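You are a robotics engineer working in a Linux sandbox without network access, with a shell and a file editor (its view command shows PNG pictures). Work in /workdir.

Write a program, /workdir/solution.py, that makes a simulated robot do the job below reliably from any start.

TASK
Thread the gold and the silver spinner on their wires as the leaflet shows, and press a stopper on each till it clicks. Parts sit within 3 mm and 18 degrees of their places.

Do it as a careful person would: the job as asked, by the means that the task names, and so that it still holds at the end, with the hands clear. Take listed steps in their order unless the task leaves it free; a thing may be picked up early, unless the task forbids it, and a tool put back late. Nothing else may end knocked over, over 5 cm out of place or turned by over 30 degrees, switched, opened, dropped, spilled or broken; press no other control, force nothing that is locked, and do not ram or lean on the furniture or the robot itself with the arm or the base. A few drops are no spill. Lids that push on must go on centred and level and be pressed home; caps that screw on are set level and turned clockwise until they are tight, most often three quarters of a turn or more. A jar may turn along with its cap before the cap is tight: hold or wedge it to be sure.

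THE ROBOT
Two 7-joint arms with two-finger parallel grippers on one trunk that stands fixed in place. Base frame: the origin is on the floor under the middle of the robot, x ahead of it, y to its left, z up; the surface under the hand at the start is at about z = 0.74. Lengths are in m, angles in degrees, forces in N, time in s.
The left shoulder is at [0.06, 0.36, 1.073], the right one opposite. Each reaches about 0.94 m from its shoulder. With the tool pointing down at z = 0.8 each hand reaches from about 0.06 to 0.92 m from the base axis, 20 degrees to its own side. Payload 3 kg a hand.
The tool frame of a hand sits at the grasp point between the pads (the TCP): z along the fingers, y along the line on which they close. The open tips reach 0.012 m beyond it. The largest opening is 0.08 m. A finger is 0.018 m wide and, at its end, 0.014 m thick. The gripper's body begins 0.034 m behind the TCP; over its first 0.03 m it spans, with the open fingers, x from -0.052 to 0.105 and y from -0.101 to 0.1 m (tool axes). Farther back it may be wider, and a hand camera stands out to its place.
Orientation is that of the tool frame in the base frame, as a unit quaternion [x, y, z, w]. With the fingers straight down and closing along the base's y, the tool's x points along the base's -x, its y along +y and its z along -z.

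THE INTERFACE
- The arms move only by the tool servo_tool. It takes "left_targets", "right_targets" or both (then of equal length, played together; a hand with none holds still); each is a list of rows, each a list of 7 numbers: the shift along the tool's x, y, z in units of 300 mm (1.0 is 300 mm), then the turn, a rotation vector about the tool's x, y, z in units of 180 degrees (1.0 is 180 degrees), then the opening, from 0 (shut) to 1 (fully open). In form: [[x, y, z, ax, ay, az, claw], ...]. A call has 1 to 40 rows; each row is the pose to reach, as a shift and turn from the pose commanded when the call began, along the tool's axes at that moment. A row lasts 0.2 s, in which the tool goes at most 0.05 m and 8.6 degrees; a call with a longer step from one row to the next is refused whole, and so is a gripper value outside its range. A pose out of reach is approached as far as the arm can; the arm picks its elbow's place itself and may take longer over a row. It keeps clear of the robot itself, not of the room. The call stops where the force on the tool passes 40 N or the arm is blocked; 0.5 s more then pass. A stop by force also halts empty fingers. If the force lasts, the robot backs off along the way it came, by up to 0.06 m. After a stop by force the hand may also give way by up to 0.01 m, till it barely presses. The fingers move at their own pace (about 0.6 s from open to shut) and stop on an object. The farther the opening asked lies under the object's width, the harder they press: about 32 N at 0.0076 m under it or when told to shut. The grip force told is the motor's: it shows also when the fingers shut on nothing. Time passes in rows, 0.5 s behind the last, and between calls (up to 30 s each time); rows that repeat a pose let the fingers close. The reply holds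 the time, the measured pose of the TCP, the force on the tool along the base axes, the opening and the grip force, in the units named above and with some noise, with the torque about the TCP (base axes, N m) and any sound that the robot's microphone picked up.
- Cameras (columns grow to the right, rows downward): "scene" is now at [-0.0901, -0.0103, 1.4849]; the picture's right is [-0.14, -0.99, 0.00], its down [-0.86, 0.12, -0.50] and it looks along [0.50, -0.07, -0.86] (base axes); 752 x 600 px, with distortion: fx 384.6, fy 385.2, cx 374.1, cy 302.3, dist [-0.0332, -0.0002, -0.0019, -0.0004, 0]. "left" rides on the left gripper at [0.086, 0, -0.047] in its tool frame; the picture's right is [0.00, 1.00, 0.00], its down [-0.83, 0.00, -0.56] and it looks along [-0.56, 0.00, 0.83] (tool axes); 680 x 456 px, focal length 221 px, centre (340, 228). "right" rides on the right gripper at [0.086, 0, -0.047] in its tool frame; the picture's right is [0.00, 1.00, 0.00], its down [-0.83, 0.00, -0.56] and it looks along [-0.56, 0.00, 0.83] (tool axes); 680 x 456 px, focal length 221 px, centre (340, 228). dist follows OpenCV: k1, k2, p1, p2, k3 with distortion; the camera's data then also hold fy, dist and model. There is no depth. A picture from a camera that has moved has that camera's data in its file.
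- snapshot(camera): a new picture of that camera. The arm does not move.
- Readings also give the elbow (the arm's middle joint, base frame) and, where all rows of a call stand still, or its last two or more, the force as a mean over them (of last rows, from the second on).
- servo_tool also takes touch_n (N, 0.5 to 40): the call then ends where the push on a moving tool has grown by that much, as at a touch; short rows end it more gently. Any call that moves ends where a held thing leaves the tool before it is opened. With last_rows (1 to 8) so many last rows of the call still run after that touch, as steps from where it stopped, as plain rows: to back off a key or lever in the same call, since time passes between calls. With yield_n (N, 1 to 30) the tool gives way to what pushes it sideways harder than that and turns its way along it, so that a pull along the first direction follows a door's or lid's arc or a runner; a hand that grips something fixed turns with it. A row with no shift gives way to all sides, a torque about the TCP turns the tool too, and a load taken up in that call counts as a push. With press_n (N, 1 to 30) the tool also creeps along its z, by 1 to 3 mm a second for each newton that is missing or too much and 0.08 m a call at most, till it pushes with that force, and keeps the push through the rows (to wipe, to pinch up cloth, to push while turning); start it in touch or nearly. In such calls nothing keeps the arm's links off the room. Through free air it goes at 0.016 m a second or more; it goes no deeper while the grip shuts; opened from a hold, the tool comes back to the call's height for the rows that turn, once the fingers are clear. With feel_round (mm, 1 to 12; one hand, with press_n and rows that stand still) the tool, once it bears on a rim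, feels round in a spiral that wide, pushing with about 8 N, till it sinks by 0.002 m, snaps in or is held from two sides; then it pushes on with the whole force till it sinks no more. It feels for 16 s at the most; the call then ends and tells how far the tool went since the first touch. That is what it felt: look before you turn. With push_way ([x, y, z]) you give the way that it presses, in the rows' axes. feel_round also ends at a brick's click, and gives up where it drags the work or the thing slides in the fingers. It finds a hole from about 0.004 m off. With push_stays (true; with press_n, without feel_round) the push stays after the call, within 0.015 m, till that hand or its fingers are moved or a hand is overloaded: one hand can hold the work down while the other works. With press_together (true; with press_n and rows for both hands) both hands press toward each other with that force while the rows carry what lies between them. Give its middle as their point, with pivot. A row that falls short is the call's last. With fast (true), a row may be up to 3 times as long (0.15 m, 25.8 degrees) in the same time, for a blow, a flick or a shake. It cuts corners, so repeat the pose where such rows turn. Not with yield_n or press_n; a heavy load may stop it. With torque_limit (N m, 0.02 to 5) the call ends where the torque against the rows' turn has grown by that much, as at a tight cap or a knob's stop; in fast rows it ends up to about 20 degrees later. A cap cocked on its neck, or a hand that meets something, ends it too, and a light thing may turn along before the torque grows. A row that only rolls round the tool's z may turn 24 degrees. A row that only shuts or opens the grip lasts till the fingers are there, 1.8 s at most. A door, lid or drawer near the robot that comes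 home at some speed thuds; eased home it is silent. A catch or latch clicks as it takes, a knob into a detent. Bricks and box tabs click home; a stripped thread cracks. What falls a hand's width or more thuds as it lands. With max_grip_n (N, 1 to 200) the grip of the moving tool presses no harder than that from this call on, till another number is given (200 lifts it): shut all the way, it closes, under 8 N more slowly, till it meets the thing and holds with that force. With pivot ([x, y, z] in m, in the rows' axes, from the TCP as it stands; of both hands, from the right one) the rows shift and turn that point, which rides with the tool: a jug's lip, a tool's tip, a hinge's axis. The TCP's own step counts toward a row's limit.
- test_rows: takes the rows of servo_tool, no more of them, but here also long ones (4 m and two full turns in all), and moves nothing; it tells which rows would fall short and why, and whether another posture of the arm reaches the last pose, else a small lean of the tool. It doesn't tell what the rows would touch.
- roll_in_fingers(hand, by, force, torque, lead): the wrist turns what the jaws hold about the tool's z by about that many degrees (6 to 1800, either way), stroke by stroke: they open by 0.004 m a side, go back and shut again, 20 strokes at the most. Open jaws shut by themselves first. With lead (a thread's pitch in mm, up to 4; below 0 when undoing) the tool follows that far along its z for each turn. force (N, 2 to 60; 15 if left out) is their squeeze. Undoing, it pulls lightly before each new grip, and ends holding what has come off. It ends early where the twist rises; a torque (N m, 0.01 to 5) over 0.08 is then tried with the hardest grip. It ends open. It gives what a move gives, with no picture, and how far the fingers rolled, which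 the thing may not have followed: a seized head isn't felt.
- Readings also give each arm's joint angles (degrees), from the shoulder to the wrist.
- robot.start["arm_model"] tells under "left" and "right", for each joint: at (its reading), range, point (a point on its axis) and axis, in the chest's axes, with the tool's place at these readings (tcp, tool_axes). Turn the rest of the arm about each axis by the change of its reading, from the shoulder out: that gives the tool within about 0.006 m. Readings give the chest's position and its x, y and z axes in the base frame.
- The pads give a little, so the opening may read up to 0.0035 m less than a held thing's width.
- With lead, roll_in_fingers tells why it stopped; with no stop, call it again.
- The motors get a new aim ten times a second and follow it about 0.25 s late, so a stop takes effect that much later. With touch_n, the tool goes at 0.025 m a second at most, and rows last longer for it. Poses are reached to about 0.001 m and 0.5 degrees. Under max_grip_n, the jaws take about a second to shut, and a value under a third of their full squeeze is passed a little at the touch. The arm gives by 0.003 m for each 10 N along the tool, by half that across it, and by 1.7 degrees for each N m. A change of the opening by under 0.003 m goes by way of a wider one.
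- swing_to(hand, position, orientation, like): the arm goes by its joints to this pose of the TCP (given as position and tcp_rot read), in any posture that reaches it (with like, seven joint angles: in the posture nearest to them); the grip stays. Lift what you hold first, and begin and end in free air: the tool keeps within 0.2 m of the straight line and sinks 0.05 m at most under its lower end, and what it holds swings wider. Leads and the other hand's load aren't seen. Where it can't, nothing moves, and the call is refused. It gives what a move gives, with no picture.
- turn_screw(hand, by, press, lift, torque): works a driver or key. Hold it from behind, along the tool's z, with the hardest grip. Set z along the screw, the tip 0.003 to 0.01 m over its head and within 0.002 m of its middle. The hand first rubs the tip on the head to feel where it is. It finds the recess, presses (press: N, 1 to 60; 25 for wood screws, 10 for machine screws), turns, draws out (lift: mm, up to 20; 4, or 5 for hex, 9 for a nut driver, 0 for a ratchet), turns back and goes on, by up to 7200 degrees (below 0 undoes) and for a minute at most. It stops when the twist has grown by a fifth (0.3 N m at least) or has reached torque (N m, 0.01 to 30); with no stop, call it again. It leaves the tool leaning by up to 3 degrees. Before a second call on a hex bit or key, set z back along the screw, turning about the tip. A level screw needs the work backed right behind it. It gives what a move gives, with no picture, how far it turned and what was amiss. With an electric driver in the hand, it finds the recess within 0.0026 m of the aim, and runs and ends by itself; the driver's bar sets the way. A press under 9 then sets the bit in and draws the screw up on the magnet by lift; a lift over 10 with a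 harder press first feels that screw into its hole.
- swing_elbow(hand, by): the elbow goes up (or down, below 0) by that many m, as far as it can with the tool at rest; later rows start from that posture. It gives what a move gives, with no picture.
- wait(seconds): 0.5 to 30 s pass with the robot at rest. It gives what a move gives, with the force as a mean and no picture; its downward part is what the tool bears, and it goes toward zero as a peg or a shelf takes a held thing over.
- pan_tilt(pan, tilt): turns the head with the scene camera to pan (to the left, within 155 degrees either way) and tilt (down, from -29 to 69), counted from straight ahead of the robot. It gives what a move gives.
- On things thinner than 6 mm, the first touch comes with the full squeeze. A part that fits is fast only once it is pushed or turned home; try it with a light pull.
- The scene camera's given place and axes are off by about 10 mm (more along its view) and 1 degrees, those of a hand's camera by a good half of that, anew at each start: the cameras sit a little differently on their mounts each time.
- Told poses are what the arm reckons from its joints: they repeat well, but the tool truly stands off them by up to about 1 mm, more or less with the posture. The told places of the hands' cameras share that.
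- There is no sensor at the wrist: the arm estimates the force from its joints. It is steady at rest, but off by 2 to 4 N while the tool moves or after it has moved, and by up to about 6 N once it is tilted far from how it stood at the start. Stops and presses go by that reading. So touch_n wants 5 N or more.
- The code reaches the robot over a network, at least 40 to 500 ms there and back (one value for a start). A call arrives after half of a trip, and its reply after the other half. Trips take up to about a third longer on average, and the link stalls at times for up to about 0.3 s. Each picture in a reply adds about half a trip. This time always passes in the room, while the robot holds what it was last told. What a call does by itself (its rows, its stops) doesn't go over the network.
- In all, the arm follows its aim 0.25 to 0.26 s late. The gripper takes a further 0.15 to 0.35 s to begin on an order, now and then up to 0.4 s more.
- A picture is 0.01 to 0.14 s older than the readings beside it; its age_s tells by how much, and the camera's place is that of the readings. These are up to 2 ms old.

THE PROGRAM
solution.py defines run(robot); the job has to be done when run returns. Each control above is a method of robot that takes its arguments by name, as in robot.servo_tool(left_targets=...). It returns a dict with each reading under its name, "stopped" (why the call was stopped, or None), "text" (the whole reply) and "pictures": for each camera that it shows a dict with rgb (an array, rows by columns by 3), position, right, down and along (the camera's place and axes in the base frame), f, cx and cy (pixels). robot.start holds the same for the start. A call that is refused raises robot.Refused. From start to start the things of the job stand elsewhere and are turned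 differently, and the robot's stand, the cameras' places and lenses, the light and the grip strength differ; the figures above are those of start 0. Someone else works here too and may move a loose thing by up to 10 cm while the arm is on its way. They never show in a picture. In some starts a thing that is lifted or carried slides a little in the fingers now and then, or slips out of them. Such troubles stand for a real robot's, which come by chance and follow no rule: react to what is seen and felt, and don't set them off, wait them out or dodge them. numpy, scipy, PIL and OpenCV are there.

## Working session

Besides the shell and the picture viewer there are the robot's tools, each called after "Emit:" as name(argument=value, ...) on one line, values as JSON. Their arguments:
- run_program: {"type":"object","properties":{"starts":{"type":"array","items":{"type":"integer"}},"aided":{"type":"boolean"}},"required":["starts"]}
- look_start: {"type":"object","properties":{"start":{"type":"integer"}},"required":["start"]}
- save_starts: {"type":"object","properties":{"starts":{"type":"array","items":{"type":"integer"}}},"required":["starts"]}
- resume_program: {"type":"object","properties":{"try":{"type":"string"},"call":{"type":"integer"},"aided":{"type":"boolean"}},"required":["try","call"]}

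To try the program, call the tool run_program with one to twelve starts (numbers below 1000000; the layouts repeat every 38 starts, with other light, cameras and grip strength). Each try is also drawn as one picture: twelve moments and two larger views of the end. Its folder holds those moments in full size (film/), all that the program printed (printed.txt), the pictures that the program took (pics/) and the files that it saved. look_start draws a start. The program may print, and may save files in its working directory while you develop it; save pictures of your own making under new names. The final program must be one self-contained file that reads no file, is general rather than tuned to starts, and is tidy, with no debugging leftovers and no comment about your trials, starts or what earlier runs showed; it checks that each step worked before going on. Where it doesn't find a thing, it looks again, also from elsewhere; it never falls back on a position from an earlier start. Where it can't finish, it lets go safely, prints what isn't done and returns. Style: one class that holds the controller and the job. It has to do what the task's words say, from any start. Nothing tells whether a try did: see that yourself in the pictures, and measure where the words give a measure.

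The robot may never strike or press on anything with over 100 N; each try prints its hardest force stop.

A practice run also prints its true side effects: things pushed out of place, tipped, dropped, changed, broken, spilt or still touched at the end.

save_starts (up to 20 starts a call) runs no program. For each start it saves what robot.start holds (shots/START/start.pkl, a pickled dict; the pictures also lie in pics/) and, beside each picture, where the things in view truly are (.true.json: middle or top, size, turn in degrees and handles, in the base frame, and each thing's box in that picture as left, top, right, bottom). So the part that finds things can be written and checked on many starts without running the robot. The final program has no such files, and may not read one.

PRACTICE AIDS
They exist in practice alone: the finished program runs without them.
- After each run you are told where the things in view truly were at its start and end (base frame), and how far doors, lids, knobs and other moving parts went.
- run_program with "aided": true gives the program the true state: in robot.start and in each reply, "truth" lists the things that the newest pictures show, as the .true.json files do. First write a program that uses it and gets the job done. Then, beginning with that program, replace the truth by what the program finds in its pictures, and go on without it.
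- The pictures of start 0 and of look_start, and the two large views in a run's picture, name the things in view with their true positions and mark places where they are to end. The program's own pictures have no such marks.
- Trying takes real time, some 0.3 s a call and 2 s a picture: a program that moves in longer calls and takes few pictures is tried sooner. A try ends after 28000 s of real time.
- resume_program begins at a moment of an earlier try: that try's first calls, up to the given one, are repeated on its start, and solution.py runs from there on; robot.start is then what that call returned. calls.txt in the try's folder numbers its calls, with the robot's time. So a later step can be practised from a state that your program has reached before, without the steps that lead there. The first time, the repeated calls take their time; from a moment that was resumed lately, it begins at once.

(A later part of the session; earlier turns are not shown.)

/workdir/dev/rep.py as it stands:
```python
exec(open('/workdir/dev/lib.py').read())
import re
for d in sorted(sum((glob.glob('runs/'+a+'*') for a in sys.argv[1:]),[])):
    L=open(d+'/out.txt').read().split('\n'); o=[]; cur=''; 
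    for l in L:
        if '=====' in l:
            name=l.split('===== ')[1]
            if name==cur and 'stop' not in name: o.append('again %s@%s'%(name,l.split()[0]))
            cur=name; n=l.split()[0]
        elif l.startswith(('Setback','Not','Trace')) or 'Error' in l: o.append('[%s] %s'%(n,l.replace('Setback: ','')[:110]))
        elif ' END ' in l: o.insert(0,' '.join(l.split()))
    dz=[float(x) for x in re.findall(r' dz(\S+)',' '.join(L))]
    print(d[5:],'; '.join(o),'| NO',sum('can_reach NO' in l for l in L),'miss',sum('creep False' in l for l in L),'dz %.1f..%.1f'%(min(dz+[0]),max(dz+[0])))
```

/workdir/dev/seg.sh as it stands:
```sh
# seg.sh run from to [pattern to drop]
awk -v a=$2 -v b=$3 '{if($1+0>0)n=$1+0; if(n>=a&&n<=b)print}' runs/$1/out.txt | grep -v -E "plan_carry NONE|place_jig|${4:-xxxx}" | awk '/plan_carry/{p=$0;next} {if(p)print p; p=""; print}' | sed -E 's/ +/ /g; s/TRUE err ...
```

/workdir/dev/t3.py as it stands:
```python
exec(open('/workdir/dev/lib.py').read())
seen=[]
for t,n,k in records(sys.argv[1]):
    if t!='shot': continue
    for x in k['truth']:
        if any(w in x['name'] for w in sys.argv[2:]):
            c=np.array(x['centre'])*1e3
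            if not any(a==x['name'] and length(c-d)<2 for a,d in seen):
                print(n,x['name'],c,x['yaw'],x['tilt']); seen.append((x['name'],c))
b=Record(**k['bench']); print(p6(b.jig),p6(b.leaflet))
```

Emit:
run_program(starts=[76,78,80,82,83,84,87,89,92,96,98,111], aided=true)

```text
start 76: the program ran to its end; ended at 1061 s after 660 calls; force stops 0; side effects: none; picture: runs/031_start76/film.png
truly, at the start (base frame, m): spinner jig middle [0.456, -0.042, 0.811], turned -7.0 degrees; red bead middle [0.781, 0.016, 0.747], turned 127.0 degrees; brass spinner body middle [0.765, 0.305, 0.753], turned 5.0 degrees; yellow bead middle [0.684, 0.271, 0.755], turned -96.0 degrees; black bead middle [0.681, 0.143, 0.76], turned 88.0 degrees; gold spinner blade middle [0.462, 0.076, 0.744], turned 75.0 degrees; orange bead middle [0.613, 0.206, 0.76], turned 88.0 degrees; green bead middle [0.757, -0.04, 0.747], turned -20.0 degrees; nickel spinner body middle [0.609, 0.069, 0.753], turned -138.0 degrees; white bead middle [0.605, -0.407, 0.746], turned 70.0 degrees; blue bead middle [0.665, -0.194, 0.76], turned -83.0 degrees; silver spinner blade middle [0.668, -0.095, 0.744], turned 52.0 degrees; pink bead middle [0.602, -0.262, 0.76], turned -83.0 degrees; wire stopper middle [0.498, 0.045, 0.746], turned 5.0 degrees; wire stopper middle [0.754, -0.103, 0.746], turned 172.0 degrees; silver spinner board middle [0.627, -0.259, 0.769], turned -83.0 degrees
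truly, at the end (base frame, m): spinner jig middle [0.456, -0.042, 0.811], turned -7.0 degrees; red bead middle [0.401, -0.035, 0.794], turned -11.0 degrees; brass spinner body middle [0.401, -0.035, 0.815], turned -2.0 degrees; yellow bead middle [0.401, -0.035, 0.834], turned -139.0 degrees; black bead middle [0.402, -0.036, 0.845], turned 98.0 degrees; gold spinner blade middle [0.39, -0.034, 0.84], turned 173.0 degrees; orange bead middle [0.401, -0.036, 0.867], turned 162.0 degrees; green bead middle [0.51, -0.049, 0.794], turned 13.0 degrees; nickel spinner body middle [0.51, -0.049, 0.815], turned -147.0 degrees; white bead middle [0.51, -0.049, 0.834], turned 75.0 degrees; silver spinner blade middle [0.521, -0.05, 0.84], turned -7.0 degrees; pink bead middle [0.511, -0.049, 0.867], turned -79.0 degrees; wire stopper middle [0.51, -0.049, 0.881], turned -1.0 degrees; wire stopper middle [0.401, -0.036, 0.881], turned 175.0 degrees

start 78: the program ran to its end; ended at 1584 s after 744 calls; force stops 0; side effects: none; picture: runs/031_start78/film.png
truly, at the start (base frame, m): spinner jig middle [0.532, -0.015, 0.811], turned -17.0 degrees; red bead middle [0.654, 0.384, 0.747], turned -108.0 degrees; brass spinner body middle [0.745, 0.155, 0.753], turned 33.0 degrees; yellow bead middle [0.751, 0.331, 0.746], turned 20.0 degrees; black bead middle [0.681, 0.196, 0.76], turned 92.0 degrees; gold spinner blade middle [0.595, 0.154, 0.748], turned 165.0 degrees; orange bead middle [0.609, 0.254, 0.76], turned 92.0 degrees; green bead middle [0.7, -0.146, 0.756], turned -158.0 degrees; nickel spinner body middle [0.555, -0.364, 0.753], turned 39.0 degrees; white bead middle [0.754, -0.14, 0.746], turned 115.0 degrees; blue bead middle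 [0.67, -0.152, 0.76], turned -95.0 degrees; silver spinner blade middle [0.745, -0.224, 0.744], turned 41.0 degrees; pink bead middle [0.595, -0.206, 0.76], turned -95.0 degrees; wire stopper middle [0.712, -0.006, 0.746], turned -51.0 degrees; wire stopper middle [0.731, -0.372, 0.746], turned 36.0 degrees; silver spinner board middle [0.62, -0.208, 0.769], turned -95.0 degrees
truly, at the end (base frame, m): spinner jig middle [0.532, -0.015, 0.811], turned -17.0 degrees; red bead middle [0.48, 0.001, 0.794], turned -115.0 degrees; brass spinner body middle [0.48, 0.002, 0.815], turned 35.0 degrees; yellow bead middle [0.479, 0.001, 0.834], turned 25.0 degrees; black bead middle [0.479, 0.002, 0.845], turned 92.0 degrees; gold spinner blade middle [0.569, 0.145, 0.749], turned -150.0 degrees; orange bead middle [0.609, 0.254, 0.76], turned 92.0 degrees; green bead middle [0.586, -0.031, 0.794], turned -162.0 degrees; nickel spinner body middle [0.585, -0.031, 0.815], turned 37.0 degrees; white bead middle [0.585, -0.031, 0.834], turned 113.0 degrees; silver spinner blade middle [0.595, -0.035, 0.84], turned -21.0 degrees; wire stopper middle [0.585, -0.031, 0.881], turned 40.0 degrees

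start 80: the program ran to its end; ended at 2520 s after 1281 calls; force stops 0; side effects: none; picture: runs/031_start80/film.png
truly, at the start (base frame, m): spinner jig middle [0.676, -0.148, 0.811], turned -145.0 degrees; red bead middle [0.738, 0.191, 0.756], turned 68.0 degrees; brass spinner body middle [0.616, -0.031, 0.753], turned -52.0 degrees; yellow bead middle [0.811, 0.142, 0.755], turned 136.0 degrees; black bead middle [0.78, 0.053, 0.76], turned 90.0 degrees; gold spinner blade middle [0.652, 0.142, 0.748], turned 40.0 degrees; orange bead middle [0.71, 0.114, 0.76], turned 90.0 degrees; green bead middle [0.833, -0.536, 0.747], turned -23.0 degrees; nickel spinner body middle [0.843, -0.421, 0.753], turned -140.0 degrees; white bead middle [0.706, -0.528, 0.746], turned -21.0 degrees; blue bead middle [0.77, -0.324, 0.76], turned -88.0 degrees; silver spinner blade middle [0.845, -0.463, 0.744], turned -87.0 degrees; wire stopper middle [0.843, 0.194, 0.746], turned 89.0 degrees; wire stopper middle [0.862, -0.338, 0.746], turned 101.0 degrees; gold spinner board middle [0.735, 0.114, 0.769], turned -90.0 degrees; spinner leaflet middle [0.971, -0.061, 0.873], turned -88.0 degrees
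truly, at the end (base frame, m): spinner jig middle [0.676, -0.148, 0.811], turned -145.0 degrees; red bead middle [0.721, -0.116, 0.794], turned 57.0 degrees; brass spinner body middle [0.722, -0.117, 0.815], turned -53.0 degrees; yellow bead middle [0.721, -0.116, 0.834], turned 128.0 degrees; black bead middle [0.721, -0.117, 0.845], turned 75.0 degrees; gold spinner blade middle [0.73, -0.109, 0.84], turned 37.0 degrees; orange bead middle [0.721, -0.116, 0.867], turned 93.0 degrees; nickel spinner body middle [0.631, -0.18, 0.815], turned -155.0 degrees; white bead middle [0.631, -0.179, 0.834], turned -15.0 degrees; blue bead middle [0.632, -0.179, 0.845], turned -85.0 degrees; silver spinner blade middle [0.622, -0.186, 0.84], turned -144.0 degrees; pink bead middle [0.631, -0.179, 0.867], turned -92.0 degrees; wire stopper middle [0.721, -0.116, 0.881], turned 103.0 degrees

start 82: the program ran to its end; ended at 1648 s after 936 calls; force stops 0; side effects: none; picture: runs/031_start82/film.png
truly, at the start (base frame, m): spinner jig middle [0.622, 0.011, 0.811], turned 103.0 degrees; red bead middle [0.723, 0.113, 0.747], turned 178.0 degrees; brass spinner body middle [0.574, 0.345, 0.753], turned 11.0 degrees; yellow bead middle [0.722, 0.397, 0.746], turned 119.0 degrees; gold spinner blade middle [0.825, 0.328, 0.744], turned -174.0 degrees; orange bead middle [0.665, 0.244, 0.76], turned 90.0 degrees; green bead middle [0.664, -0.325, 0.756], turned -147.0 degrees; nickel spinner body middle [0.578, -0.331, 0.753], turned -58.0 degrees; white bead middle [0.766, -0.102, 0.746], turned 119.0 degrees; silver spinner blade middle [0.797, -0.155, 0.746], turned -65.0 degrees; pink bead middle [0.675, -0.257, 0.76], turned -89.0 degrees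; wire stopper middle [0.561, 0.213, 0.746], turned 97.0 degrees; wire stopper middle [0.8, -0.261, 0.746], turned 90.0 degrees; gold spinner board middle [0.69, 0.243, 0.769], turned -90.0 degrees; silver spinner board middle [0.7, -0.256, 0.769], turned -89.0 degrees
truly, at the end (base frame, m): spinner jig middle [0.622, 0.011, 0.811], turned 103.0 degrees; red bead middle [0.633, -0.043, 0.794], turned 156.0 degrees; brass spinner body middle [0.635, -0.043, 0.815], turned 4.0 degrees; yellow bead middle [0.634, -0.043, 0.834], turned 119.0 degrees; black bead middle [0.634, -0.042, 0.845], turned 95.0 degrees; gold spinner blade middle [0.636, -0.054, 0.84], turned -80.0 degrees; orange bead middle [0.634, -0.043, 0.867], turned 90.0 degrees; green bead middle [0.61, 0.065, 0.794], turned -145.0 degrees; nickel spinner body middle [0.61, 0.064, 0.815], turned -69.0 degrees; white bead middle [0.611, 0.064, 0.834], turned 123.0 degrees; blue bead middle [0.609, 0.064, 0.845], turned -88.0 degrees; silver spinner blade middle [0.606, 0.075, 0.84], turned 108.0 degrees; pink bead middle [0.61, 0.065, 0.867], turned -94.0 degrees; wire stopper middle [0.634, -0.043, 0.881], turned -168.0 degrees; wire stopper middle [0.61, 0.064, 0.881], turned 98.0 degrees

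start 83: the program ran to its end; ended at 1084 s after 756 calls; force stops 1, the hardest at 40 N; side effects: none; picture: runs/031_start83/film.png
truly, at the start (base frame, m): spinner jig middle [0.673, 0.024, 0.811], turned -179.0 degrees; red bead middle [0.507, 0.243, 0.747], turned 3.0 degrees; brass spinner body middle [0.534, 0.064, 0.753], turned -168.0 degrees; yellow bead middle [0.709, 0.223, 0.755], turned 80.0 degrees; black bead middle [0.683, 0.139, 0.76], turned 93.0 degrees; gold spinner blade middle [0.573, 0.07, 0.747], turned 77.0 degrees; orange bead middle [0.61, 0.196, 0.76], turned 93.0 degrees; green bead middle [0.748, -0.074, 0.747], turned 102.0 degrees; nickel spinner body middle [0.641, -0.249, 0.762], turned -172.0 degrees; white bead middle [0.698, -0.038, 0.746], turned -124.0 degrees; blue bead middle [0.669, -0.201, 0.76], turned -80.0 degrees; silver spinner blade middle [0.533, -0.099, 0.744], turned 160.0 degrees; pink bead middle [0.611, -0.272, 0.76], turned -80.0 degrees; wire stopper middle [0.681, 0.341, 0.746], turned 2.0 degrees; wire stopper middle [0.643, -0.1, 0.746], turned -23.0 degrees; silver spinner board middle [0.635, -0.268, 0.769], turned -80.0 degrees
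truly, at the end (base frame, m): spinner jig middle [0.674, 0.015, 0.811], turned -178.0 degrees; red bead middle [0.729, 0.017, 0.794], turned 2.0 degrees; brass spinner body middle [0.729, 0.017, 0.815], turned -171.0 degrees; yellow bead middle [0.729, 0.017, 0.834], turned 99.0 degrees; black bead middle [0.729, 0.017, 0.845], turned 111.0 degrees; gold spinner blade middle [0.74, 0.018, 0.84], turned 4.0 degrees; orange bead middle [0.729, 0.017, 0.867], turned 99.0 degrees; green bead middle [0.619, 0.014, 0.794], turned 98.0 degrees; nickel spinner body middle [0.62, 0.014, 0.815], turned -171.0 degrees; white bead middle [0.619, 0.013, 0.834], turned -129.0 degrees; silver spinner blade middle [0.608, 0.014, 0.84], turned -179.0 degrees; wire stopper middle [0.729, 0.017, 0.881], turned 3.0 degrees; wire stopper middle [0.619, 0.014, 0.881], turned -29.0 degrees

start 84: the program ran to its end; ended at 2139 s after 855 calls; force stops 0; side effects: none; picture: runs/031_start84/film.png
truly, at the start (base frame, m): spinner jig middle [0.776, 0.001, 0.811], turned -96.0 degrees; red bead middle [0.892, -0.083, 0.747], turned -163.0 degrees; brass spinner body middle [0.717, 0.381, 0.753], turned -18.0 degrees; yellow bead middle [0.685, 0.264, 0.746], turned -18.0 degrees; black bead middle [0.839, 0.188, 0.76], turned 88.0 degrees; gold spinner blade middle [0.669, 0.141, 0.744], turned 85.0 degrees; orange bead middle [0.771, 0.251, 0.76], turned 88.0 degrees; green bead middle [0.752, -0.127, 0.747], turned -74.0 degrees; nickel spinner body middle [0.852, 0.005, 0.753], turned -114.0 degrees; white bead middle [0.696, -0.026, 0.746], turned -175.0 degrees; silver spinner blade middle [0.794, -0.323, 0.753], turned -54.0 degrees; wire stopper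 middle [0.645, 0.014, 0.746], turned 70.0 degrees; wire stopper middle [0.699, -0.066, 0.746], turned -101.0 degrees; silver spinner board middle [0.8, -0.244, 0.769], turned -96.0 degrees
truly, at the end (base frame, m): spinner jig middle [0.767, 0.019, 0.811], turned -104.0 degrees; red bead middle [0.78, 0.072, 0.794], turned 170.0 degrees; brass spinner body middle [0.78, 0.072, 0.815], turned -38.0 degrees; yellow bead middle [0.779, 0.073, 0.834], turned -14.0 degrees; black bead middle [0.78, 0.072, 0.845], turned 97.0 degrees; gold spinner blade middle [0.783, 0.084, 0.84], turned 75.0 degrees; orange bead middle [0.78, 0.073, 0.867], turned 89.0 degrees; green bead middle [0.754, -0.033, 0.794], turned -88.0 degrees; nickel spinner body middle [0.847, 0.028, 0.746], turned 104.0 degrees; white bead middle [0.696, -0.026, 0.746], turned -175.0 degrees; silver spinner blade middle [0.794, -0.323, 0.753], turned -54.0 degrees; pink bead middle [0.775, -0.241, 0.76], turned -96.0 degrees; wire stopper middle [0.7, 0.082, 0.746], turned 124.0 degrees; wire stopper middle [0.78, 0.073, 0.881], turned -104.0 degrees

start 87: the program ran to its end; ended at 1645 s after 918 calls; force stops 0; side effects: none; picture: runs/031_start87/film.png
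truly, at the start (base frame, m): spinner jig middle [0.595, -0.065, 0.811], turned -164.0 degrees; red bead middle [0.528, 0.077, 0.747], turned -160.0 degrees; brass spinner body middle [0.613, 0.239, 0.762], turned -149.0 degrees; yellow bead middle [0.621, 0.034, 0.746], turned 59.0 degrees; black bead middle [0.705, 0.075, 0.76], turned 83.0 degrees; gold spinner blade middle [0.818, -0.013, 0.744], turned -124.0 degrees; orange bead middle [0.642, 0.143, 0.76], turned 83.0 degrees; green bead middle [0.763, -0.29, 0.756], turned 143.0 degrees; nickel spinner body middle [0.796, -0.124, 0.753], turned 23.0 degrees; white bead middle [0.619, -0.345, 0.755], turned 0.0 degrees; silver spinner blade middle [0.563, -0.255, 0.744], turned 106.0 degrees; pink bead middle [0.663, -0.343, 0.76], turned -90.0 degrees; wire stopper middle [0.824, 0.202, 0.746], turned 41.0 degrees; wire stopper middle [0.576, -0.36, 0.746], turned -159.0 degrees; silver spinner board middle [0.688, -0.343, 0.769], turned -90.0 degrees; gold spinner board middle [0.667, 0.14, 0.769], turned -97.0 degrees
truly, at the end (base frame, m): spinner jig middle [0.595, -0.065, 0.811], turned -164.0 degrees; red bead middle [0.648, -0.049, 0.794], turned -172.0 degrees; brass spinner body middle [0.648, -0.049, 0.815], turned -145.0 degrees; yellow bead middle [0.648, -0.049, 0.834], turned 57.0 degrees; black bead middle [0.648, -0.049, 0.845], turned 87.0 degrees; gold spinner blade middle [0.659, -0.046, 0.84], turned 16.0 degrees; orange bead middle [0.648, -0.049, 0.867], turned 92.0 degrees; green bead middle [0.543, -0.08, 0.794], turned 131.0 degrees; nickel spinner body middle [0.543, -0.08, 0.815], turned 28.0 degrees; white bead middle [0.543, -0.081, 0.834], turned 6.0 degrees; blue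 bead middle [0.543, -0.08, 0.845], turned -92.0 degrees; silver spinner blade middle [0.532, -0.083, 0.84], turned -164.0 degrees; pink bead middle [0.542, -0.081, 0.867], turned -86.0 degrees; wire stopper middle [0.648, -0.049, 0.881], turned 78.0 degrees; wire stopper middle [0.543, -0.08, 0.881], turned -156.0 degrees

start 89: the program ran to its end; ended at 1155 s after 778 calls; force stops 0; side effects: none; picture: runs/031_start89/film.png
truly, at the start (base frame, m): spinner jig middle [0.52, 0.056, 0.811], turned -115.0 degrees; red bead middle [0.757, 0.132, 0.747], turned -118.0 degrees; brass spinner body middle [0.551, 0.194, 0.753], turned 121.0 degrees; yellow bead middle [0.763, 0.05, 0.746], turned 104.0 degrees; black bead middle [0.668, 0.227, 0.76], turned 83.0 degrees; gold spinner blade middle [0.63, 0.399, 0.748], turned -126.0 degrees; orange bead middle [0.606, 0.296, 0.76], turned 83.0 degrees; green bead middle [0.578, -0.326, 0.747], turned 106.0 degrees; nickel spinner body middle [0.565, -0.26, 0.762], turned 41.0 degrees; white bead middle [0.758, -0.321, 0.746], turned 51.0 degrees; blue bead middle [0.676, -0.129, 0.76], turned -92.0 degrees; silver spinner blade middle [0.768, -0.143, 0.744], turned -101.0 degrees; pink bead middle [0.604, -0.187, 0.76], turned -92.0 degrees; wire stopper middle [0.506, 0.201, 0.746], turned -180.0 degrees; wire stopper middle [0.742, 0.003, 0.746], turned -60.0 degrees; gold spinner board middle [0.631, 0.293, 0.769], turned -97.0 degrees
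truly, at the end (base frame, m): spinner jig middle [0.52, 0.056, 0.811], turned -115.0 degrees; red bead middle [0.542, 0.107, 0.794], turned -125.0 degrees; brass spinner body middle [0.543, 0.106, 0.815], turned 120.0 degrees; yellow bead middle [0.542, 0.107, 0.834], turned 98.0 degrees; black bead middle [0.542, 0.106, 0.845], turned 116.0 degrees; gold spinner blade middle [0.546, 0.117, 0.84], turned 73.0 degrees; orange bead middle [0.542, 0.107, 0.867], turned 84.0 degrees; green bead middle [0.497, 0.006, 0.794], turned 104.0 degrees; nickel spinner body middle [0.497, 0.007, 0.815], turned 48.0 degrees; white bead middle [0.497, 0.007, 0.834], turned 55.0 degrees; blue bead middle [0.498, 0.007, 0.845], turned -63.0 degrees; silver spinner blade middle [0.492, -0.004, 0.84], turned -116.0 degrees; pink bead middle [0.497, 0.007, 0.867], turned -91.0 degrees; wire stopper middle [0.543, 0.107, 0.881], turned 176.0 degrees; wire stopper middle [0.497, 0.006, 0.881], turned -50.0 degrees

start 92: the program ran to its end; ended at 1275 s after 847 calls; force stops 0; side effects: none; picture: runs/031_start92/film.png
truly, at the start (base frame, m): spinner jig middle [0.588, -0.108, 0.811], turned -24.0 degrees; red bead middle [0.895, 0.142, 0.747], turned 124.0 degrees; brass spinner body middle [0.808, -0.041, 0.753], turned 70.0 degrees; yellow bead middle [0.715, 0.185, 0.755], turned -153.0 degrees; black bead middle [0.829, 0.074, 0.76], turned 89.0 degrees; gold spinner blade middle [0.827, 0.33, 0.744], turned -34.0 degrees; orange bead middle [0.76, 0.136, 0.76], turned 89.0 degrees; green bead middle [0.722, -0.18, 0.747], turned 108.0 degrees; nickel spinner body middle [0.707, -0.462, 0.746], turned 6.0 degrees; white bead middle [0.811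, -0.33, 0.755], turned 127.0 degrees; blue bead middle [0.85, -0.296, 0.76], turned -96.0 degrees; silver spinner blade middle [0.788, -0.073, 0.744], turned -60.0 degrees; pink bead middle [0.774, -0.348, 0.76], turned -96.0 degrees; wire stopper middle [0.862, -0.194, 0.746], turned 31.0 degrees; wire stopper middle [0.762, -0.042, 0.746], turned -145.0 degrees; gold spinner board middle [0.785, 0.135, 0.769], turned -91.0 degrees
truly, at the end (base frame, m): spinner jig middle [0.588, -0.108, 0.811], turned -24.0 degrees; red bead middle [0.537, -0.086, 0.794], turned 129.0 degrees; brass spinner body middle [0.538, -0.085, 0.815], turned 100.0 degrees; yellow bead middle [0.537, -0.086, 0.834], turned -117.0 degrees; black bead middle [0.538, -0.085, 0.845], turned 88.0 degrees; gold spinner blade middle [0.527, -0.081, 0.84], turned 156.0 degrees; orange bead middle [0.537, -0.085, 0.867], turned -176.0 degrees; green bead middle [0.638, -0.131, 0.794], turned 105.0 degrees; nickel spinner body middle [0.638, -0.131, 0.815], turned -137.0 degrees; white bead middle [0.637, -0.131, 0.834], turned 131.0 degrees; blue bead middle [0.638, -0.131, 0.845], turned -99.0 degrees; silver spinner blade middle [0.648, -0.136, 0.84], turned -25.0 degrees; wire stopper middle [0.537, -0.086, 0.881], turned 119.0 degrees; wire stopper middle [0.638, -0.131, 0.881], turned -140.0 degrees

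start 96: the program ran to its end; ended at 1416 s after 836 calls; force stops 0; side effects: none; picture: runs/031_start96/film.png
truly, at the start (base frame, m): spinner jig middle [0.543, -0.133, 0.811], turned -142.0 degrees; red bead middle [0.729, 0.181, 0.756], turned -163.0 degrees; brass spinner body middle [0.75, 0.108, 0.753], turned -70.0 degrees; yellow bead middle [0.534, 0.09, 0.746], turned 123.0 degrees; black bead middle [0.703, 0.04, 0.76], turned 96.0 degrees; gold spinner blade middle [0.617, 0.251, 0.744], turned -7.0 degrees; orange bead middle [0.627, 0.092, 0.76], turned 96.0 degrees; green bead middle [0.673, -0.56, 0.747], turned 137.0 degrees; nickel spinner body middle [0.524, -0.313, 0.753], turned 23.0 degrees; white bead middle [0.524, -0.492, 0.746], turned 116.0 degrees; blue bead middle [0.702, -0.33, 0.76], turned -91.0 degrees; silver spinner blade middle [0.756, -0.115, 0.744], turned -107.0 degrees; pink bead middle [0.632, -0.389, 0.76], turned -91.0 degrees; wire stopper middle [0.658, 0.139, 0.755], turned -135.0 degrees; wire stopper middle [0.488, -0.383, 0.746], turned -95.0 degrees; silver spinner board middle [0.657, -0.39, 0.769], turned -91.0 degrees
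truly, at the end (base frame, m): spinner jig middle [0.543, -0.133, 0.811], turned -142.0 degrees; red bead middle [0.585, -0.1, 0.794], turned -169.0 degrees; brass spinner body middle [0.586, -0.1, 0.815], turned -58.0 degrees; yellow bead middle [0.585, -0.099, 0.834], turned 122.0 degrees; black bead middle [0.586, -0.1, 0.845], turned 100.0 degrees; gold spinner blade middle [0.595, -0.093, 0.84], turned 35.0 degrees; orange bead middle [0.586, -0.099, 0.867], turned 105.0 degrees; green bead middle [0.498, -0.167, 0.794], turned 133.0 degrees; nickel spinner body middle [0.499, -0.167, 0.815], turned 28.0 degrees; white bead middle [0.499, -0.167, 0.834], turned 118.0 degrees; blue bead middle [0.499, -0.167, 0.845], turned -91.0 degrees; silver spinner blade middle [0.49, -0.174, 0.84], turned -143.0 degrees; wire stopper middle [0.586, -0.1, 0.881], turned -133.0 degrees; wire stopper middle [0.499, -0.167, 0.881], turned -104.0 degrees

start 98: the program ran to its end; ended at 1556 s after 835 calls; force stops 0; side effects: none; picture: runs/031_start98/film.png
truly, at the start (base frame, m): spinner jig middle [0.651, -0.026, 0.811], turned 17.0 degrees; red bead middle [0.625, 0.288, 0.756], turned -77.0 degrees; brass spinner body middle [0.81, 0.213, 0.753], turned -13.0 degrees; yellow bead middle [0.768, 0.254, 0.755], turned 159.0 degrees; black bead middle [0.733, 0.137, 0.76], turned 90.0 degrees; gold spinner blade middle [0.782, 0.149, 0.748], turned -133.0 degrees; orange bead middle [0.663, 0.197, 0.76], turned 90.0 degrees; green bead middle [0.794, -0.117, 0.747], turned 162.0 degrees; nickel spinner body middle [0.758, -0.124, 0.753], turned 42.0 degrees; white bead middle [0.565, -0.122, 0.746], turned 43.0 degrees; blue bead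 middle [0.74, -0.222, 0.76], turned -81.0 degrees; silver spinner blade middle [0.681, -0.412, 0.747], turned -24.0 degrees; pink bead middle [0.68, -0.292, 0.76], turned -81.0 degrees; wire stopper middle [0.763, 0.322, 0.746], turned 124.0 degrees; wire stopper middle [0.584, -0.373, 0.746], turned 144.0 degrees; silver spinner board middle [0.704, -0.288, 0.769], turned -81.0 degrees
truly, at the end (base frame, m): spinner jig middle [0.651, -0.026, 0.811], turned 17.0 degrees; red bead middle [0.599, -0.043, 0.794], turned -81.0 degrees; brass spinner body middle [0.599, -0.042, 0.815], turned -19.0 degrees; yellow bead middle [0.599, -0.043, 0.834], turned 159.0 degrees; black bead middle [0.599, -0.043, 0.845], turned 85.0 degrees; gold spinner blade middle [0.588, -0.046, 0.84], turned -163.0 degrees; orange bead middle [0.598, -0.042, 0.867], turned 93.0 degrees; nickel spinner body middle [0.704, -0.01, 0.815], turned 25.0 degrees; silver spinner blade middle [0.714, -0.007, 0.84], turned 18.0 degrees; wire stopper middle [0.598, -0.043, 0.881], turned 127.0 degrees; wire stopper middle [0.704, -0.01, 0.881], turned -57.0 degrees

start 111: the program ran to its end; ended at 1332 s after 894 calls; force stops 0; side effects: none; picture: runs/031_start111/film.png
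truly, at the start (base frame, m): spinner jig middle [0.684, -0.041, 0.811], turned 90.0 degrees; red bead middle [0.791, 0.109, 0.747], turned 113.0 degrees; brass spinner body middle [0.707, 0.188, 0.762], turned 51.0 degrees; yellow bead middle [0.582, 0.191, 0.746], turned -153.0 degrees; black bead middle [0.742, 0.154, 0.76], turned 93.0 degrees; gold spinner blade middle [0.784, 0.313, 0.746], turned 104.0 degrees; orange bead middle [0.669, 0.211, 0.76], turned 93.0 degrees; green bead middle [0.596, -0.16, 0.747], turned -112.0 degrees; nickel spinner body middle [0.555, -0.09, 0.753], turned 176.0 degrees; white bead middle [0.764, -0.333, 0.755], turned -103.0 degrees; blue bead middle [0.733, -0.238, 0.76], turned -87.0 degrees; silver spinner blade middle [0.591, -0.123, 0.744], turned 80.0 degrees; pink bead middle [0.666, -0.301, 0.76], turned -87.0 degrees; wire stopper middle [0.682, 0.145, 0.755], turned 174.0 degrees; wire stopper middle [0.628, -0.346, 0.755], turned 58.0 degrees; gold spinner board middle [0.694, 0.212, 0.769], turned -87.0 degrees
truly, at the end (base frame, m): spinner jig middle [0.741, -0.071, 0.811], turned 93.0 degrees; red bead middle [0.743, -0.125, 0.794], turned 136.0 degrees; brass spinner body middle [0.743, -0.125, 0.815], turned 59.0 degrees; yellow bead middle [0.743, -0.126, 0.834], turned -134.0 degrees; black bead middle [0.743, -0.125, 0.845], turned -95.0 degrees; gold spinner blade middle [0.744, -0.137, 0.84], turned -86.0 degrees; orange bead middle [0.744, -0.126, 0.867], turned 2.0 degrees; green bead middle [0.738, -0.015, 0.794], turned -120.0 degrees; nickel spinner body middle [0.738, -0.016, 0.815], turned 174.0 degrees; white bead middle [0.738, -0.015, 0.834], turned 26.0 degrees; blue bead middle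 [0.738, -0.016, 0.845], turned -83.0 degrees; silver spinner blade middle [0.738, -0.004, 0.84], turned 92.0 degrees; pink bead middle [0.739, -0.016, 0.867], turned -89.0 degrees; wire stopper middle [0.743, -0.125, 0.881], turned 172.0 degrees; wire stopper middle [0.738, -0.016, 0.881], turned 64.0 degrees
```

```bash
cd /workdir; python dev/rep.py 031
```

```text
031_start111 894 1332 END cpu 483 [7, 7]; [275] the black bead isn't on its wire.; again black bead@341; again black bead@397; again gold blade@543; again gold blade@593 | NO 0 miss 4 dz -5.7..2.4
031_start76 660 1061 END cpu 232 [7, 7] | NO 0 miss 2 dz -1.8..1.1
031_start78 744 1584 END cpu 1156 [4, 7]; again gold blade@414; [414] there is no way to grip the gold blade.; again gold blade@426; [426] there is no way to grip the gold blade.; again gold blade@439; [439] there is no way to grip the gold blade.; again gold blade@452; [452] there is no way to grip the gold blade.; again gold blade@465; [465] there is no way to grip the gold blade.; again gold blade@478; [478] there is no way to grip the gold blade.; again gold blade@491; [491] there is no way to grip the gold blade.; again gold blade@504; [504] there is no way to grip the gold blade.; again gold blade@517; [517] there is no way to grip the gold blade.; again gold blade@530; [530] there is no way to grip the gold blade.; again gold blade@543; [543] there is no way to grip the gold blade.; again gold blade@556; [556] there is no way to grip the gold blade.; again gold blade@569; [569] there is no way to grip the gold blade.; again gold blade@582; [582] there is no way to grip the gold blade.; [698] Not done: the gold spinner lacks its gold blade, orange bead, grey stopper, because too many tries went wrong. | NO 0 miss 2 dz -1.5..2.0
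031_start80 1281 2520 END cpu 963 [7, 6]; again gold blade@425; again silver blade@561; again silver blade@610; [795] the grey stopper isn't where it was seen.; [862] there is no way to grip the grey stopper.; [910] there is no way to grip the grey stopper.; [1036] there is no way to grip the grey stopper.; [1071] there is no way to grip the grey stopper.; [1088] there is no way to grip the grey stopper.; [1107] there is no way to grip the grey stopper.; [1126] there is no way to grip the grey stopper.; [1144] there is no way to grip the grey stopper.; [1185] there is no way to grip the grey stopper.; [1201] there is no way to grip the grey stopper.; [1238] there is no way to grip the grey stopper.; [1256] there is no way to grip the grey stopper.; [1256] Not done: the silver spinner lacks its grey stopper, because too many tries went wrong. | NO 0 miss 2 dz -1.3..2.0
031_start82 936 1648 END cpu 925 [7, 7]; [463] the silver blade isn't where it was seen.; again silver blade@477; again silver blade@566; again silver blade@616 | NO 2 miss 7 dz -2.6..1.5
031_start83 756 1084 END cpu 459 [7, 7]; again gold blade@392; again gold blade@434 | NO 0 miss 2 dz -0.9..1.1
031_start84 855 2138 END cpu 798 [7, 1]; again red bead@67; [242] the fingers met something on their way down.; again nickel body@276; again nickel body@299; again nickel body@325; again nickel body@376; again nickel body@435; [435] there is no way to grip the nickel body.; again nickel body@449; [449] there is no way to grip the nickel body.; again nickel body@463; [463] there is no way to grip the nickel body.; again nickel body@477; [477] there is no way to grip the nickel body.; again nickel body@491; [491] there is no way to grip the nickel body.; again nickel body@505; [505] there is no way to grip the nickel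 body.; again nickel body@519; [519] there is no way to grip the nickel body.; again nickel body@533; [533] there is no way to grip the nickel body.; again nickel body@547; [547] there is no way to grip the nickel body.; again nickel body@561; [561] there is no way to grip the nickel body.; [765] the grey stopper isn't where it was seen.; [775] Not done: the silver spinner lacks its nickel body, white bead, blue bead, silver blade, pink bead, grey stopp | NO 0 miss 4 dz -1.7..1.0
031_start87 918 1645 END cpu 571 [7, 7]; [383] the left hand didn't arrive (stopped in row 4 (left hand): the arm was blocked; the commanded pose is now the ; again gold blade@407; again gold blade@488; [721] the grey stopper isn't where it was seen.; [781] the grey stopper isn't where it was seen. | NO 0 miss 2 dz -1.7..2.8
031_start89 778 1155 END cpu 315 [7, 7]; [153] the nickel body isn't where it was seen.; again nickel body@164; [307] the black bead is not in the fingers.; again black bead@328; again silver blade@530 | NO 0 miss 3 dz -1.3..1.4
031_start92 847 1275 END cpu 181 [7, 7]; [225] the yellow bead is not in the fingers.; again yellow bead@249; [551] the orange bead is not in the fingers.; again orange bead@574; again orange bead@649 | NO 0 miss 2 dz -1.1..2.0
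031_start96 836 1416 END cpu 1130 [7, 7]; [443] there is no way to grip the silver blade.; again silver blade@447; [447] there is no way to grip the silver blade.; again silver blade@458; [458] there is no way to grip the silver blade.; again silver blade@471; [471] there is no way to grip the silver blade.; again silver blade@484; again silver blade@574 | NO 0 miss 3 dz -1.8..1.1
031_start98 835 1556 END cpu 458 [7, 7]; again gold blade@403; [647] the grey stopper isn't where it was seen. | NO 0 miss 2 dz -0.7..2.0
```

```bash
cd /workdir && W=170 sh dev/seg.sh 031_start78 360 442 "fit_jig|sight_|creep" | head -70; OMP_NUM_THREADS=1 python dev/t3.py 031_start78 "gold spinner" | tail; cat dev/top0.py
```

```text
 360 532 sight 0.58/0.58 b0.24 [614.5 149.1 745.8] t52 y164 E [ 0.3 0.1 -0.7] t52 y165 
 363 536 sight 0.60/0.57 b0.18 [614.4 149.2 746. ] t53 y165 E [ 0.2 0.1 -0.2] t52 y165 
 366 539 sight 0.61/0.59 b0.18 [614.4 149. 746.5] t53 y166 E [ 0.1 -0.2 0.4] t52 y165 
 371 548 sight 0.62/0.60 b0.99 [614.3 148.5 747.1] t52 y165 E [ 0. -0.5 0.7] t52 y165 
 371 548 plan_carry l c14.5(11.6,0.9) p0>0 w24 o[0. 9.] 
 375 556 plan_push l c0.4 o6 lean4 by [-54.4 -17.4] -> [569.3 137.4 747.1] t52 y129 (22s)
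 377 556 choose_plan push 6.6 (24s)
 379 582 sight 0.43/0.43 b0.00 [613. 147.9 745.1] t58 y155 E [-1.1 -1.5 0.6] t52 y165 
 382 585 sight 0.47/0.47 b0.00 [613.4 148.1 745.1] t56 y160 E [-0.8 -1.3 0. ] t52 y165 
 385 589 sight 0.47/0.46 b-0.06 [613.9 147.9 745.6] t53 y164 E [-0.3 -1.1 -0.6] t52 y165 
 390 596 sight 0.48/0.44 b-0.03 [613.6 147.7 746.3] t52 y164 E [-0.6 -1.2 -0.1] t52 y165 
 390 596 plan_push l c0.9 o6 lean6 by [-47. -19.] -> [575.5 135.5 746.3] t52 y130 (19s)
 392 596 choose_plan push 6.8 (21s)
 395 625 sight 0.47/0.41 b-0.16 [613.6 147.8 746.2] t52 y164 E [-0.6 -1.2 -0.1] t52 y165 
 398 629 sight 0.47/0.39 b-0.16 [613.7 147.8 746.3] t52 y164 E [-0.6 -1.2 -0.1] t52 y165 
 401 633 sight 0.47/0.43 b-0.15 [613.7 147.8 746.3] t52 y165 E [-0.5 -1.2 -0.1] t52 y165 
 401 633 plan_push l c0.5 o6 lean5 by [-42.6 -16.5] -> [580.3 137.5 746.3] t52 y137 (23s)
 403 633 choose_plan push 6.7 (25s)
 414 676 ===== gold blade
 424 687 find_parts 6 of 1 gold:0.35 (35s)
 424 687 plan_push NONE (20s)
 424 687 plan_shove NONE 
Setback: there is no way to grip the gold blade.
 426 720 ===== gold blade
 437 737 find_parts 6 of 1 gold:0.30 (31s)
 437 737 plan_push NONE (20s)
 437 737 plan_shove NONE 
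Setback: there is no way to grip the gold blade.
 439 771 ===== gold blade
4 gold spinner blade [595. 154. 748.] 165.0 52
22 gold spinner board [634. 255. 769.] -88.0 0
418 gold spinner blade [569. 145. 749.] -150.0 87
[533.04 -14.76 740.     0.    -0.   -17.03] [819.52 -33.4  740.    -0.    -0.   -89.83]
exec(open('/workdir/dev/lib.py').read())
ims=[]
for s,name in eval(sys.argv[1]):
    b,L=case(s); f=max([f for f in L if f.sort.name.startswith(name)],key=lambda f:f.pose[0,3])
    ims.append(topview(b,[g for g in L if any(g.sort is d for st in STEPS[4:] for d in st)],f,r=110,txt='%d %s t%d\n%s'%(s,name,tilt(f.pose),np.rint(middle_of(f)*1e3))))
mont(ims,4)
```

```bash
cd /workdir && W=170 sh dev/seg.sh 031_start80 770 1110 "fit_jig|sight_|creep" | head -130; OMP_NUM_THREADS=1 python dev/t3.py 031_start80 "stopper" | tail
```

```text
 787 1331 ! snap [ 722.2 -115.8 889.3] [1.0, 0.1, 4.1]
 795 1345 ===== grey stopper
 795 1345 plan_carry l c14.7(3.9,8.2) p10>100 w12 o[-3. 9.] 
 804 1365 sight 0.30/0.30 b-0.16 [840.7 194.3 746. ] t90 y179 E [-2.3 0.3 0. ] t90 y89 
 807 1369 sight 0.07/-0.05 b0.00 [840.7 193.6 746.3] t0 y-0 E [-64.3 21.6 0.3] t89 y64 
Setback: the grey stopper isn't where it was seen.
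 809 1373 ===== grey stopper
 818 1386 find_parts 1 of 1 grey:0.40 (4s)
 818 1386 plan_push l c47.8 o78 lean45 by [32.4 18.5] -> [917.8 174.9 746.3] t90 y103 (12s)
 820 1386 plan_shove NONE 
 820 1386 choose_plan push 22.4 (13s)
 824 1415 sight 0.39/0.39 b0.00 [905.8 175.1 745.9] t90 y-16 E [ 0.8 3.1 -0.1] t90 y63 
 827 1419 sight 0.40/0.39 b0.00 [905.8 174.8 746. ] t90 y164 E [0.8 2.8 0. ] t90 y63 
 830 1423 sight 0.38/0.32 b0.00 [906.1 174.8 746. ] t90 y-23 E [1.1 2.8 0. ] t90 y63 
 836 1434 sight 0.35/0.53 b0.60 [904.7 172.2 746.1] t90 y-26 E [-0.3 0.2 0.1] t90 y63 
 836 1434 plan_push l c47.1 o78 lean45 by [28.7 16.6] -> [914.8 175.3 746.1] t90 y-71 (14s)
 838 1434 plan_shove NONE 
 838 1434 choose_plan push 22.2 (14s)
 843 1459 sight 0.31/0.16 b0.60 [904.8 172.2 746.1] t90 y-27 E [-0.2 0.2 0.1] t90 y63 
 845 1461 sight 0.28/0.03 b0.60 [904.7 172.2 746.1] t90 y-21 E [-0.3 0.2 0.1] t90 y63 
 848 1465 sight 0.28/0.24 b0.60 [904.9 172.1 746. ] t90 y-34 E [-0.1 0.1 0. ] t90 y63 
 848 1465 plan_push l c46.7 o78 lean45 by [26. 15.] -> [913.9 175.5 746. ] t90 y-71 (15s)
 850 1465 plan_shove NONE 
 850 1465 choose_plan push 22.1 (15s)
 862 1500 ===== grey stopper
 878 1528 find_parts 1 of 1 grey:0.42 
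 878 1528 plan_push l c47.0 o6 lean39 by [26. 15.] -> [921.8 176. 746.3] t90 y103 (11s)
 880 1528 plan_shove NONE 
 880 1528 choose_plan push 24.2 (12s)
 884 1553 sight 0.38/0.38 b0.00 [909.7 172.5 745.9] t90 y-132 E [-2.3 0.5 -0.1] t90 y50 
 887 1558 sight 0.22/0.10 b0.00 [910.4 172.6 746.5] t0 y-0 E [-1.6 0.6 0.5] t90 y50 
 890 1562 sight 0.20/0.19 b0.00 [910.2 172.4 746.4] t0 y-0 E [-1.8 0.4 0.4] t90 y50 
 890 1562 plan_push l c41.1 o6 lean42 by [29.7 3.9] -> [922.1 173.5 746.4] t0 y-7 (19s)
 892 1562 plan_shove NONE 
 892 1562 choose_plan push 22.2 (20s)
 896 1587 sight 0.28/0.21 b0.00 [912.7 173.4 746.1] t90 y139 E [0.7 1.4 0.1] t90 y50 
 899 1591 sight 0.30/0.37 b0.00 [912.6 173.5 746. ] t90 y141 E [ 0.6 1.5 -0. ] t90 y50 
 902 1596 sight 0.33/0.41 b0.00 [912.7 173.5 745.9] t90 y147 E [ 0.7 1.5 -0.1] t90 y50 
 908 1607 sight 0.30/0.49 b0.76 [911.2 171.8 746. ] t90 y-34 E [-0.8 -0.2 -0. ] t90 y50 
 908 1607 plan_push NONE (15s)
 908 1607 plan_shove NONE 
Setback: there is no way to grip the grey stopper.
 910 1627 ===== grey stopper
 925 1651 find_parts 1 of 1 grey:0.41 
 925 1651 plan_push l c46.8 o78 lean45 by [26.3 14.5] -> [919.5 173.3 746.2] t90 y87 (10s)
 927 1651 plan_shove NONE 
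 927 1651 choose_plan push 24.1 (11s)
 931 1677 sight 0.40/0.40 b0.00 [911.7 175. 745.9] t90 y143 E [-0.3 3. -0.1] t90 y50 
 934 1680 sight 0.39/0.42 b0.00 [912.5 174.1 746. ] t90 y-35 E [0.5 2.1 0. ] t90 y50 
 937 1684 sight 0.40/0.36 b0.00 [912.4 174.6 745.9] t90 y140 E [ 0.4 2.6 -0.1] t90 y50 
 943 1695 sight 0.36/-0.06 b-0.10 [912.6 173.8 744.6] t90 y146 E [ 0.6 1.8 -1.4] t90 y50 
 948 1703 sight 0.31/0.43 b0.56 [911.5 171.7 745.8] t90 y144 E [-0.5 -0.3 -0.2] t90 y50 
 948 1703 plan_push l c48.0 o78 lean45 by [26. 15.] -> [920.5 173.4 745.8] t90 y106 (10s)
 950 1703 plan_shove NONE 
 950 1703 choose_plan push 24.5 (10s)
 955 1727 sight 0.29/0.15 b0.56 [911.4 171.7 745.8] t90 y144 E [-0.6 -0.3 -0.2] t90 y50 
 958 1731 sight 0.34/0.36 b-0.24 [912.7 173.5 744.4] t90 y150 E [ 0.7 1.5 -1.6] t90 y50 
 961 1735 sight 0.34/0.37 b-0.20 [912.7 173.8 744.6] t90 y143 E [ 0.7 1.8 -1.4] t90 y50 
 961 1735 plan_push NONE (14s)
 961 1735 plan_shove NONE 
Setback: there is no way to grip the grey stopper.
 963 1754 ===== grey stopper
 979 1784 find_parts 1 of 1 grey:0.36 (3s)
 979 1784 plan_push l c40.8 o6 lean43 by [29.7 4.2] -> [921.2 172.4 747.1] t0 y-25 (21s)
 981 1784 plan_shove NONE 
 981 1784 choose_plan push 22.1 (21s)
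 985 1821 sight 0.36/0.36 b0.00 [912.2 172.3 746. ] t90 y52 E [ 0.2 0.3 -0. ] t90 y50 
 988 1825 sight 0.36/0.31 b0.00 [912.2 172.5 746.1] t90 y54 E [0.2 0.5 0.1] t90 y50 
 991 1829 sight 0.39/0.46 b0.00 [912.8 173.8 745.8] t90 y-44 E [ 0.8 1.8 -0.2] t90 y50 
 997 1840 sight 0.36/0.44 b0.68 [911.2 171.8 746.1] t90 y141 E [-0.8 -0.2 0.1] t90 y50 
 997 1840 plan_push l c47.8 o78 lean45 by [26.2 15.1] -> [921.2 173.8 746.1] t90 y102 (16s)
 999 1840 plan_shove NONE 
 999 1840 choose_plan push 24.4 (16s)
1004 1867 sight 0.31/0.12 b0.68 [911.2 171.9 746.1] t90 y141 E [-0.8 -0.1 0.1] t90 y50 
1007 1871 sight 0.23/0.18 b0.00 [911.5 172.2 746.3] t0 y0 E [-0.5 0.2 0.3] t90 y50 
1010 1875 sight 0.23/0.18 b0.00 [911.6 172.2 746.3] t0 y0 E [-0.4 0.2 0.3] t90 y50 
1010 1875 plan_push l c43.0 o6 lean43 by [29.4 8.7] -> [921.5 173.6 746.3] t0 y-22 (21s)
1012 1875 plan_shove NONE 
1012 1875 choose_plan push 22.8 (21s)
1016 1902 sight 0.23/0.17 b0.00 [911.6 172.2 746.3] t0 y0 E [-0.4 0.2 0.3] t90 y50 
1019 1906 sight 0.22/0.13 b0.00 [911.6 172.2 746.3] t0 y0 E [-0.4 0.2 0.3] t90 y50 
1022 1911 sight 0.22/0.22 b0.00 [911.6 172.2 746.3] t0 y0 E [-0.4 0.2 0.3] t90 y50 
1022 1911 plan_push l c41.7 o6 lean44 by [30. 0.8] -> [921.3 172.2 746.3] t0 y-3 (19s)
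1024 1911 plan_shove NONE 
1024 1911 choose_plan push 22.4 (19s)
1036 1951 ===== grey stopper
1051 1971 find_parts 1 of 1 grey:0.37 
1051 1971 plan_push l c47.6 o6 lean44 by [28.9 8.1] -> [924.2 172.3 746.3] t90 y103 (12s)
1053 1971 plan_shove NONE 
1053 1971 choose_plan push 26.4 (13s)
1057 1997 sight 0.31/0.31 b0.00 [916.4 171.6 746. ] t90 y50 E [-0.6 0.6 -0. ] t90 y50 
1060 2001 sight 0.30/0.39 b0.00 [917.2 172.9 746. ] t90 y-35 E [ 0.2 1.9 -0. ] t90 y50 
1063 2005 sight 0.37/0.43 b0.00 [917.3 173. 746. ] t90 y-32 E [0.3 2. 0. ] t90 y50 
1069 2015 sight 0.33/0.51 b0.36 [916.3 171.7 746. ] t90 y141 E [-0.7 0.7 -0. ] t90 y50 
1069 2015 plan_push NONE (8s)
1069 2015 plan_shove NONE 
Setback: there is no way to grip the grey stopper.
1071 2028 ===== grey stopper
1086 2051 find_parts 1 of 1 grey:0.44 
1086 2051 plan_push NONE (13s)
1086 2051 plan_shove NONE 
Setback: there is no way to grip the grey stopper.
1088 2069 ===== grey stopper
1105 2096 find_parts 1 of 1 
1105 2096 plan_push NONE (11s)
1105 2096 plan_shove NONE 
Setback: there is no way to grip the grey stopper.
1107 2113 ===== grey stopper
4 wire stopper [843. 194. 746.] 89.0 90
4 wire stopper [ 862. -338.  746.] 101.0 0
773 wire stopper [ 721. -116.  935.] 103.0 1
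775 wire stopper [ 721. -116.  900.] 103.0 1
795 wire stopper [ 721. -116.  881.] 103.0 0
807 wire stopper [905. 172. 746.] 64.0 89
868 wire stopper [912. 172. 746.] 50.0 90
1041 wire stopper [917. 171. 746.] 50.0 90
[ 675.81 -147.1   740.      0.      0.   -144.87] [872.6  -64.7  740.    -0.    -0.   -87.96]
```

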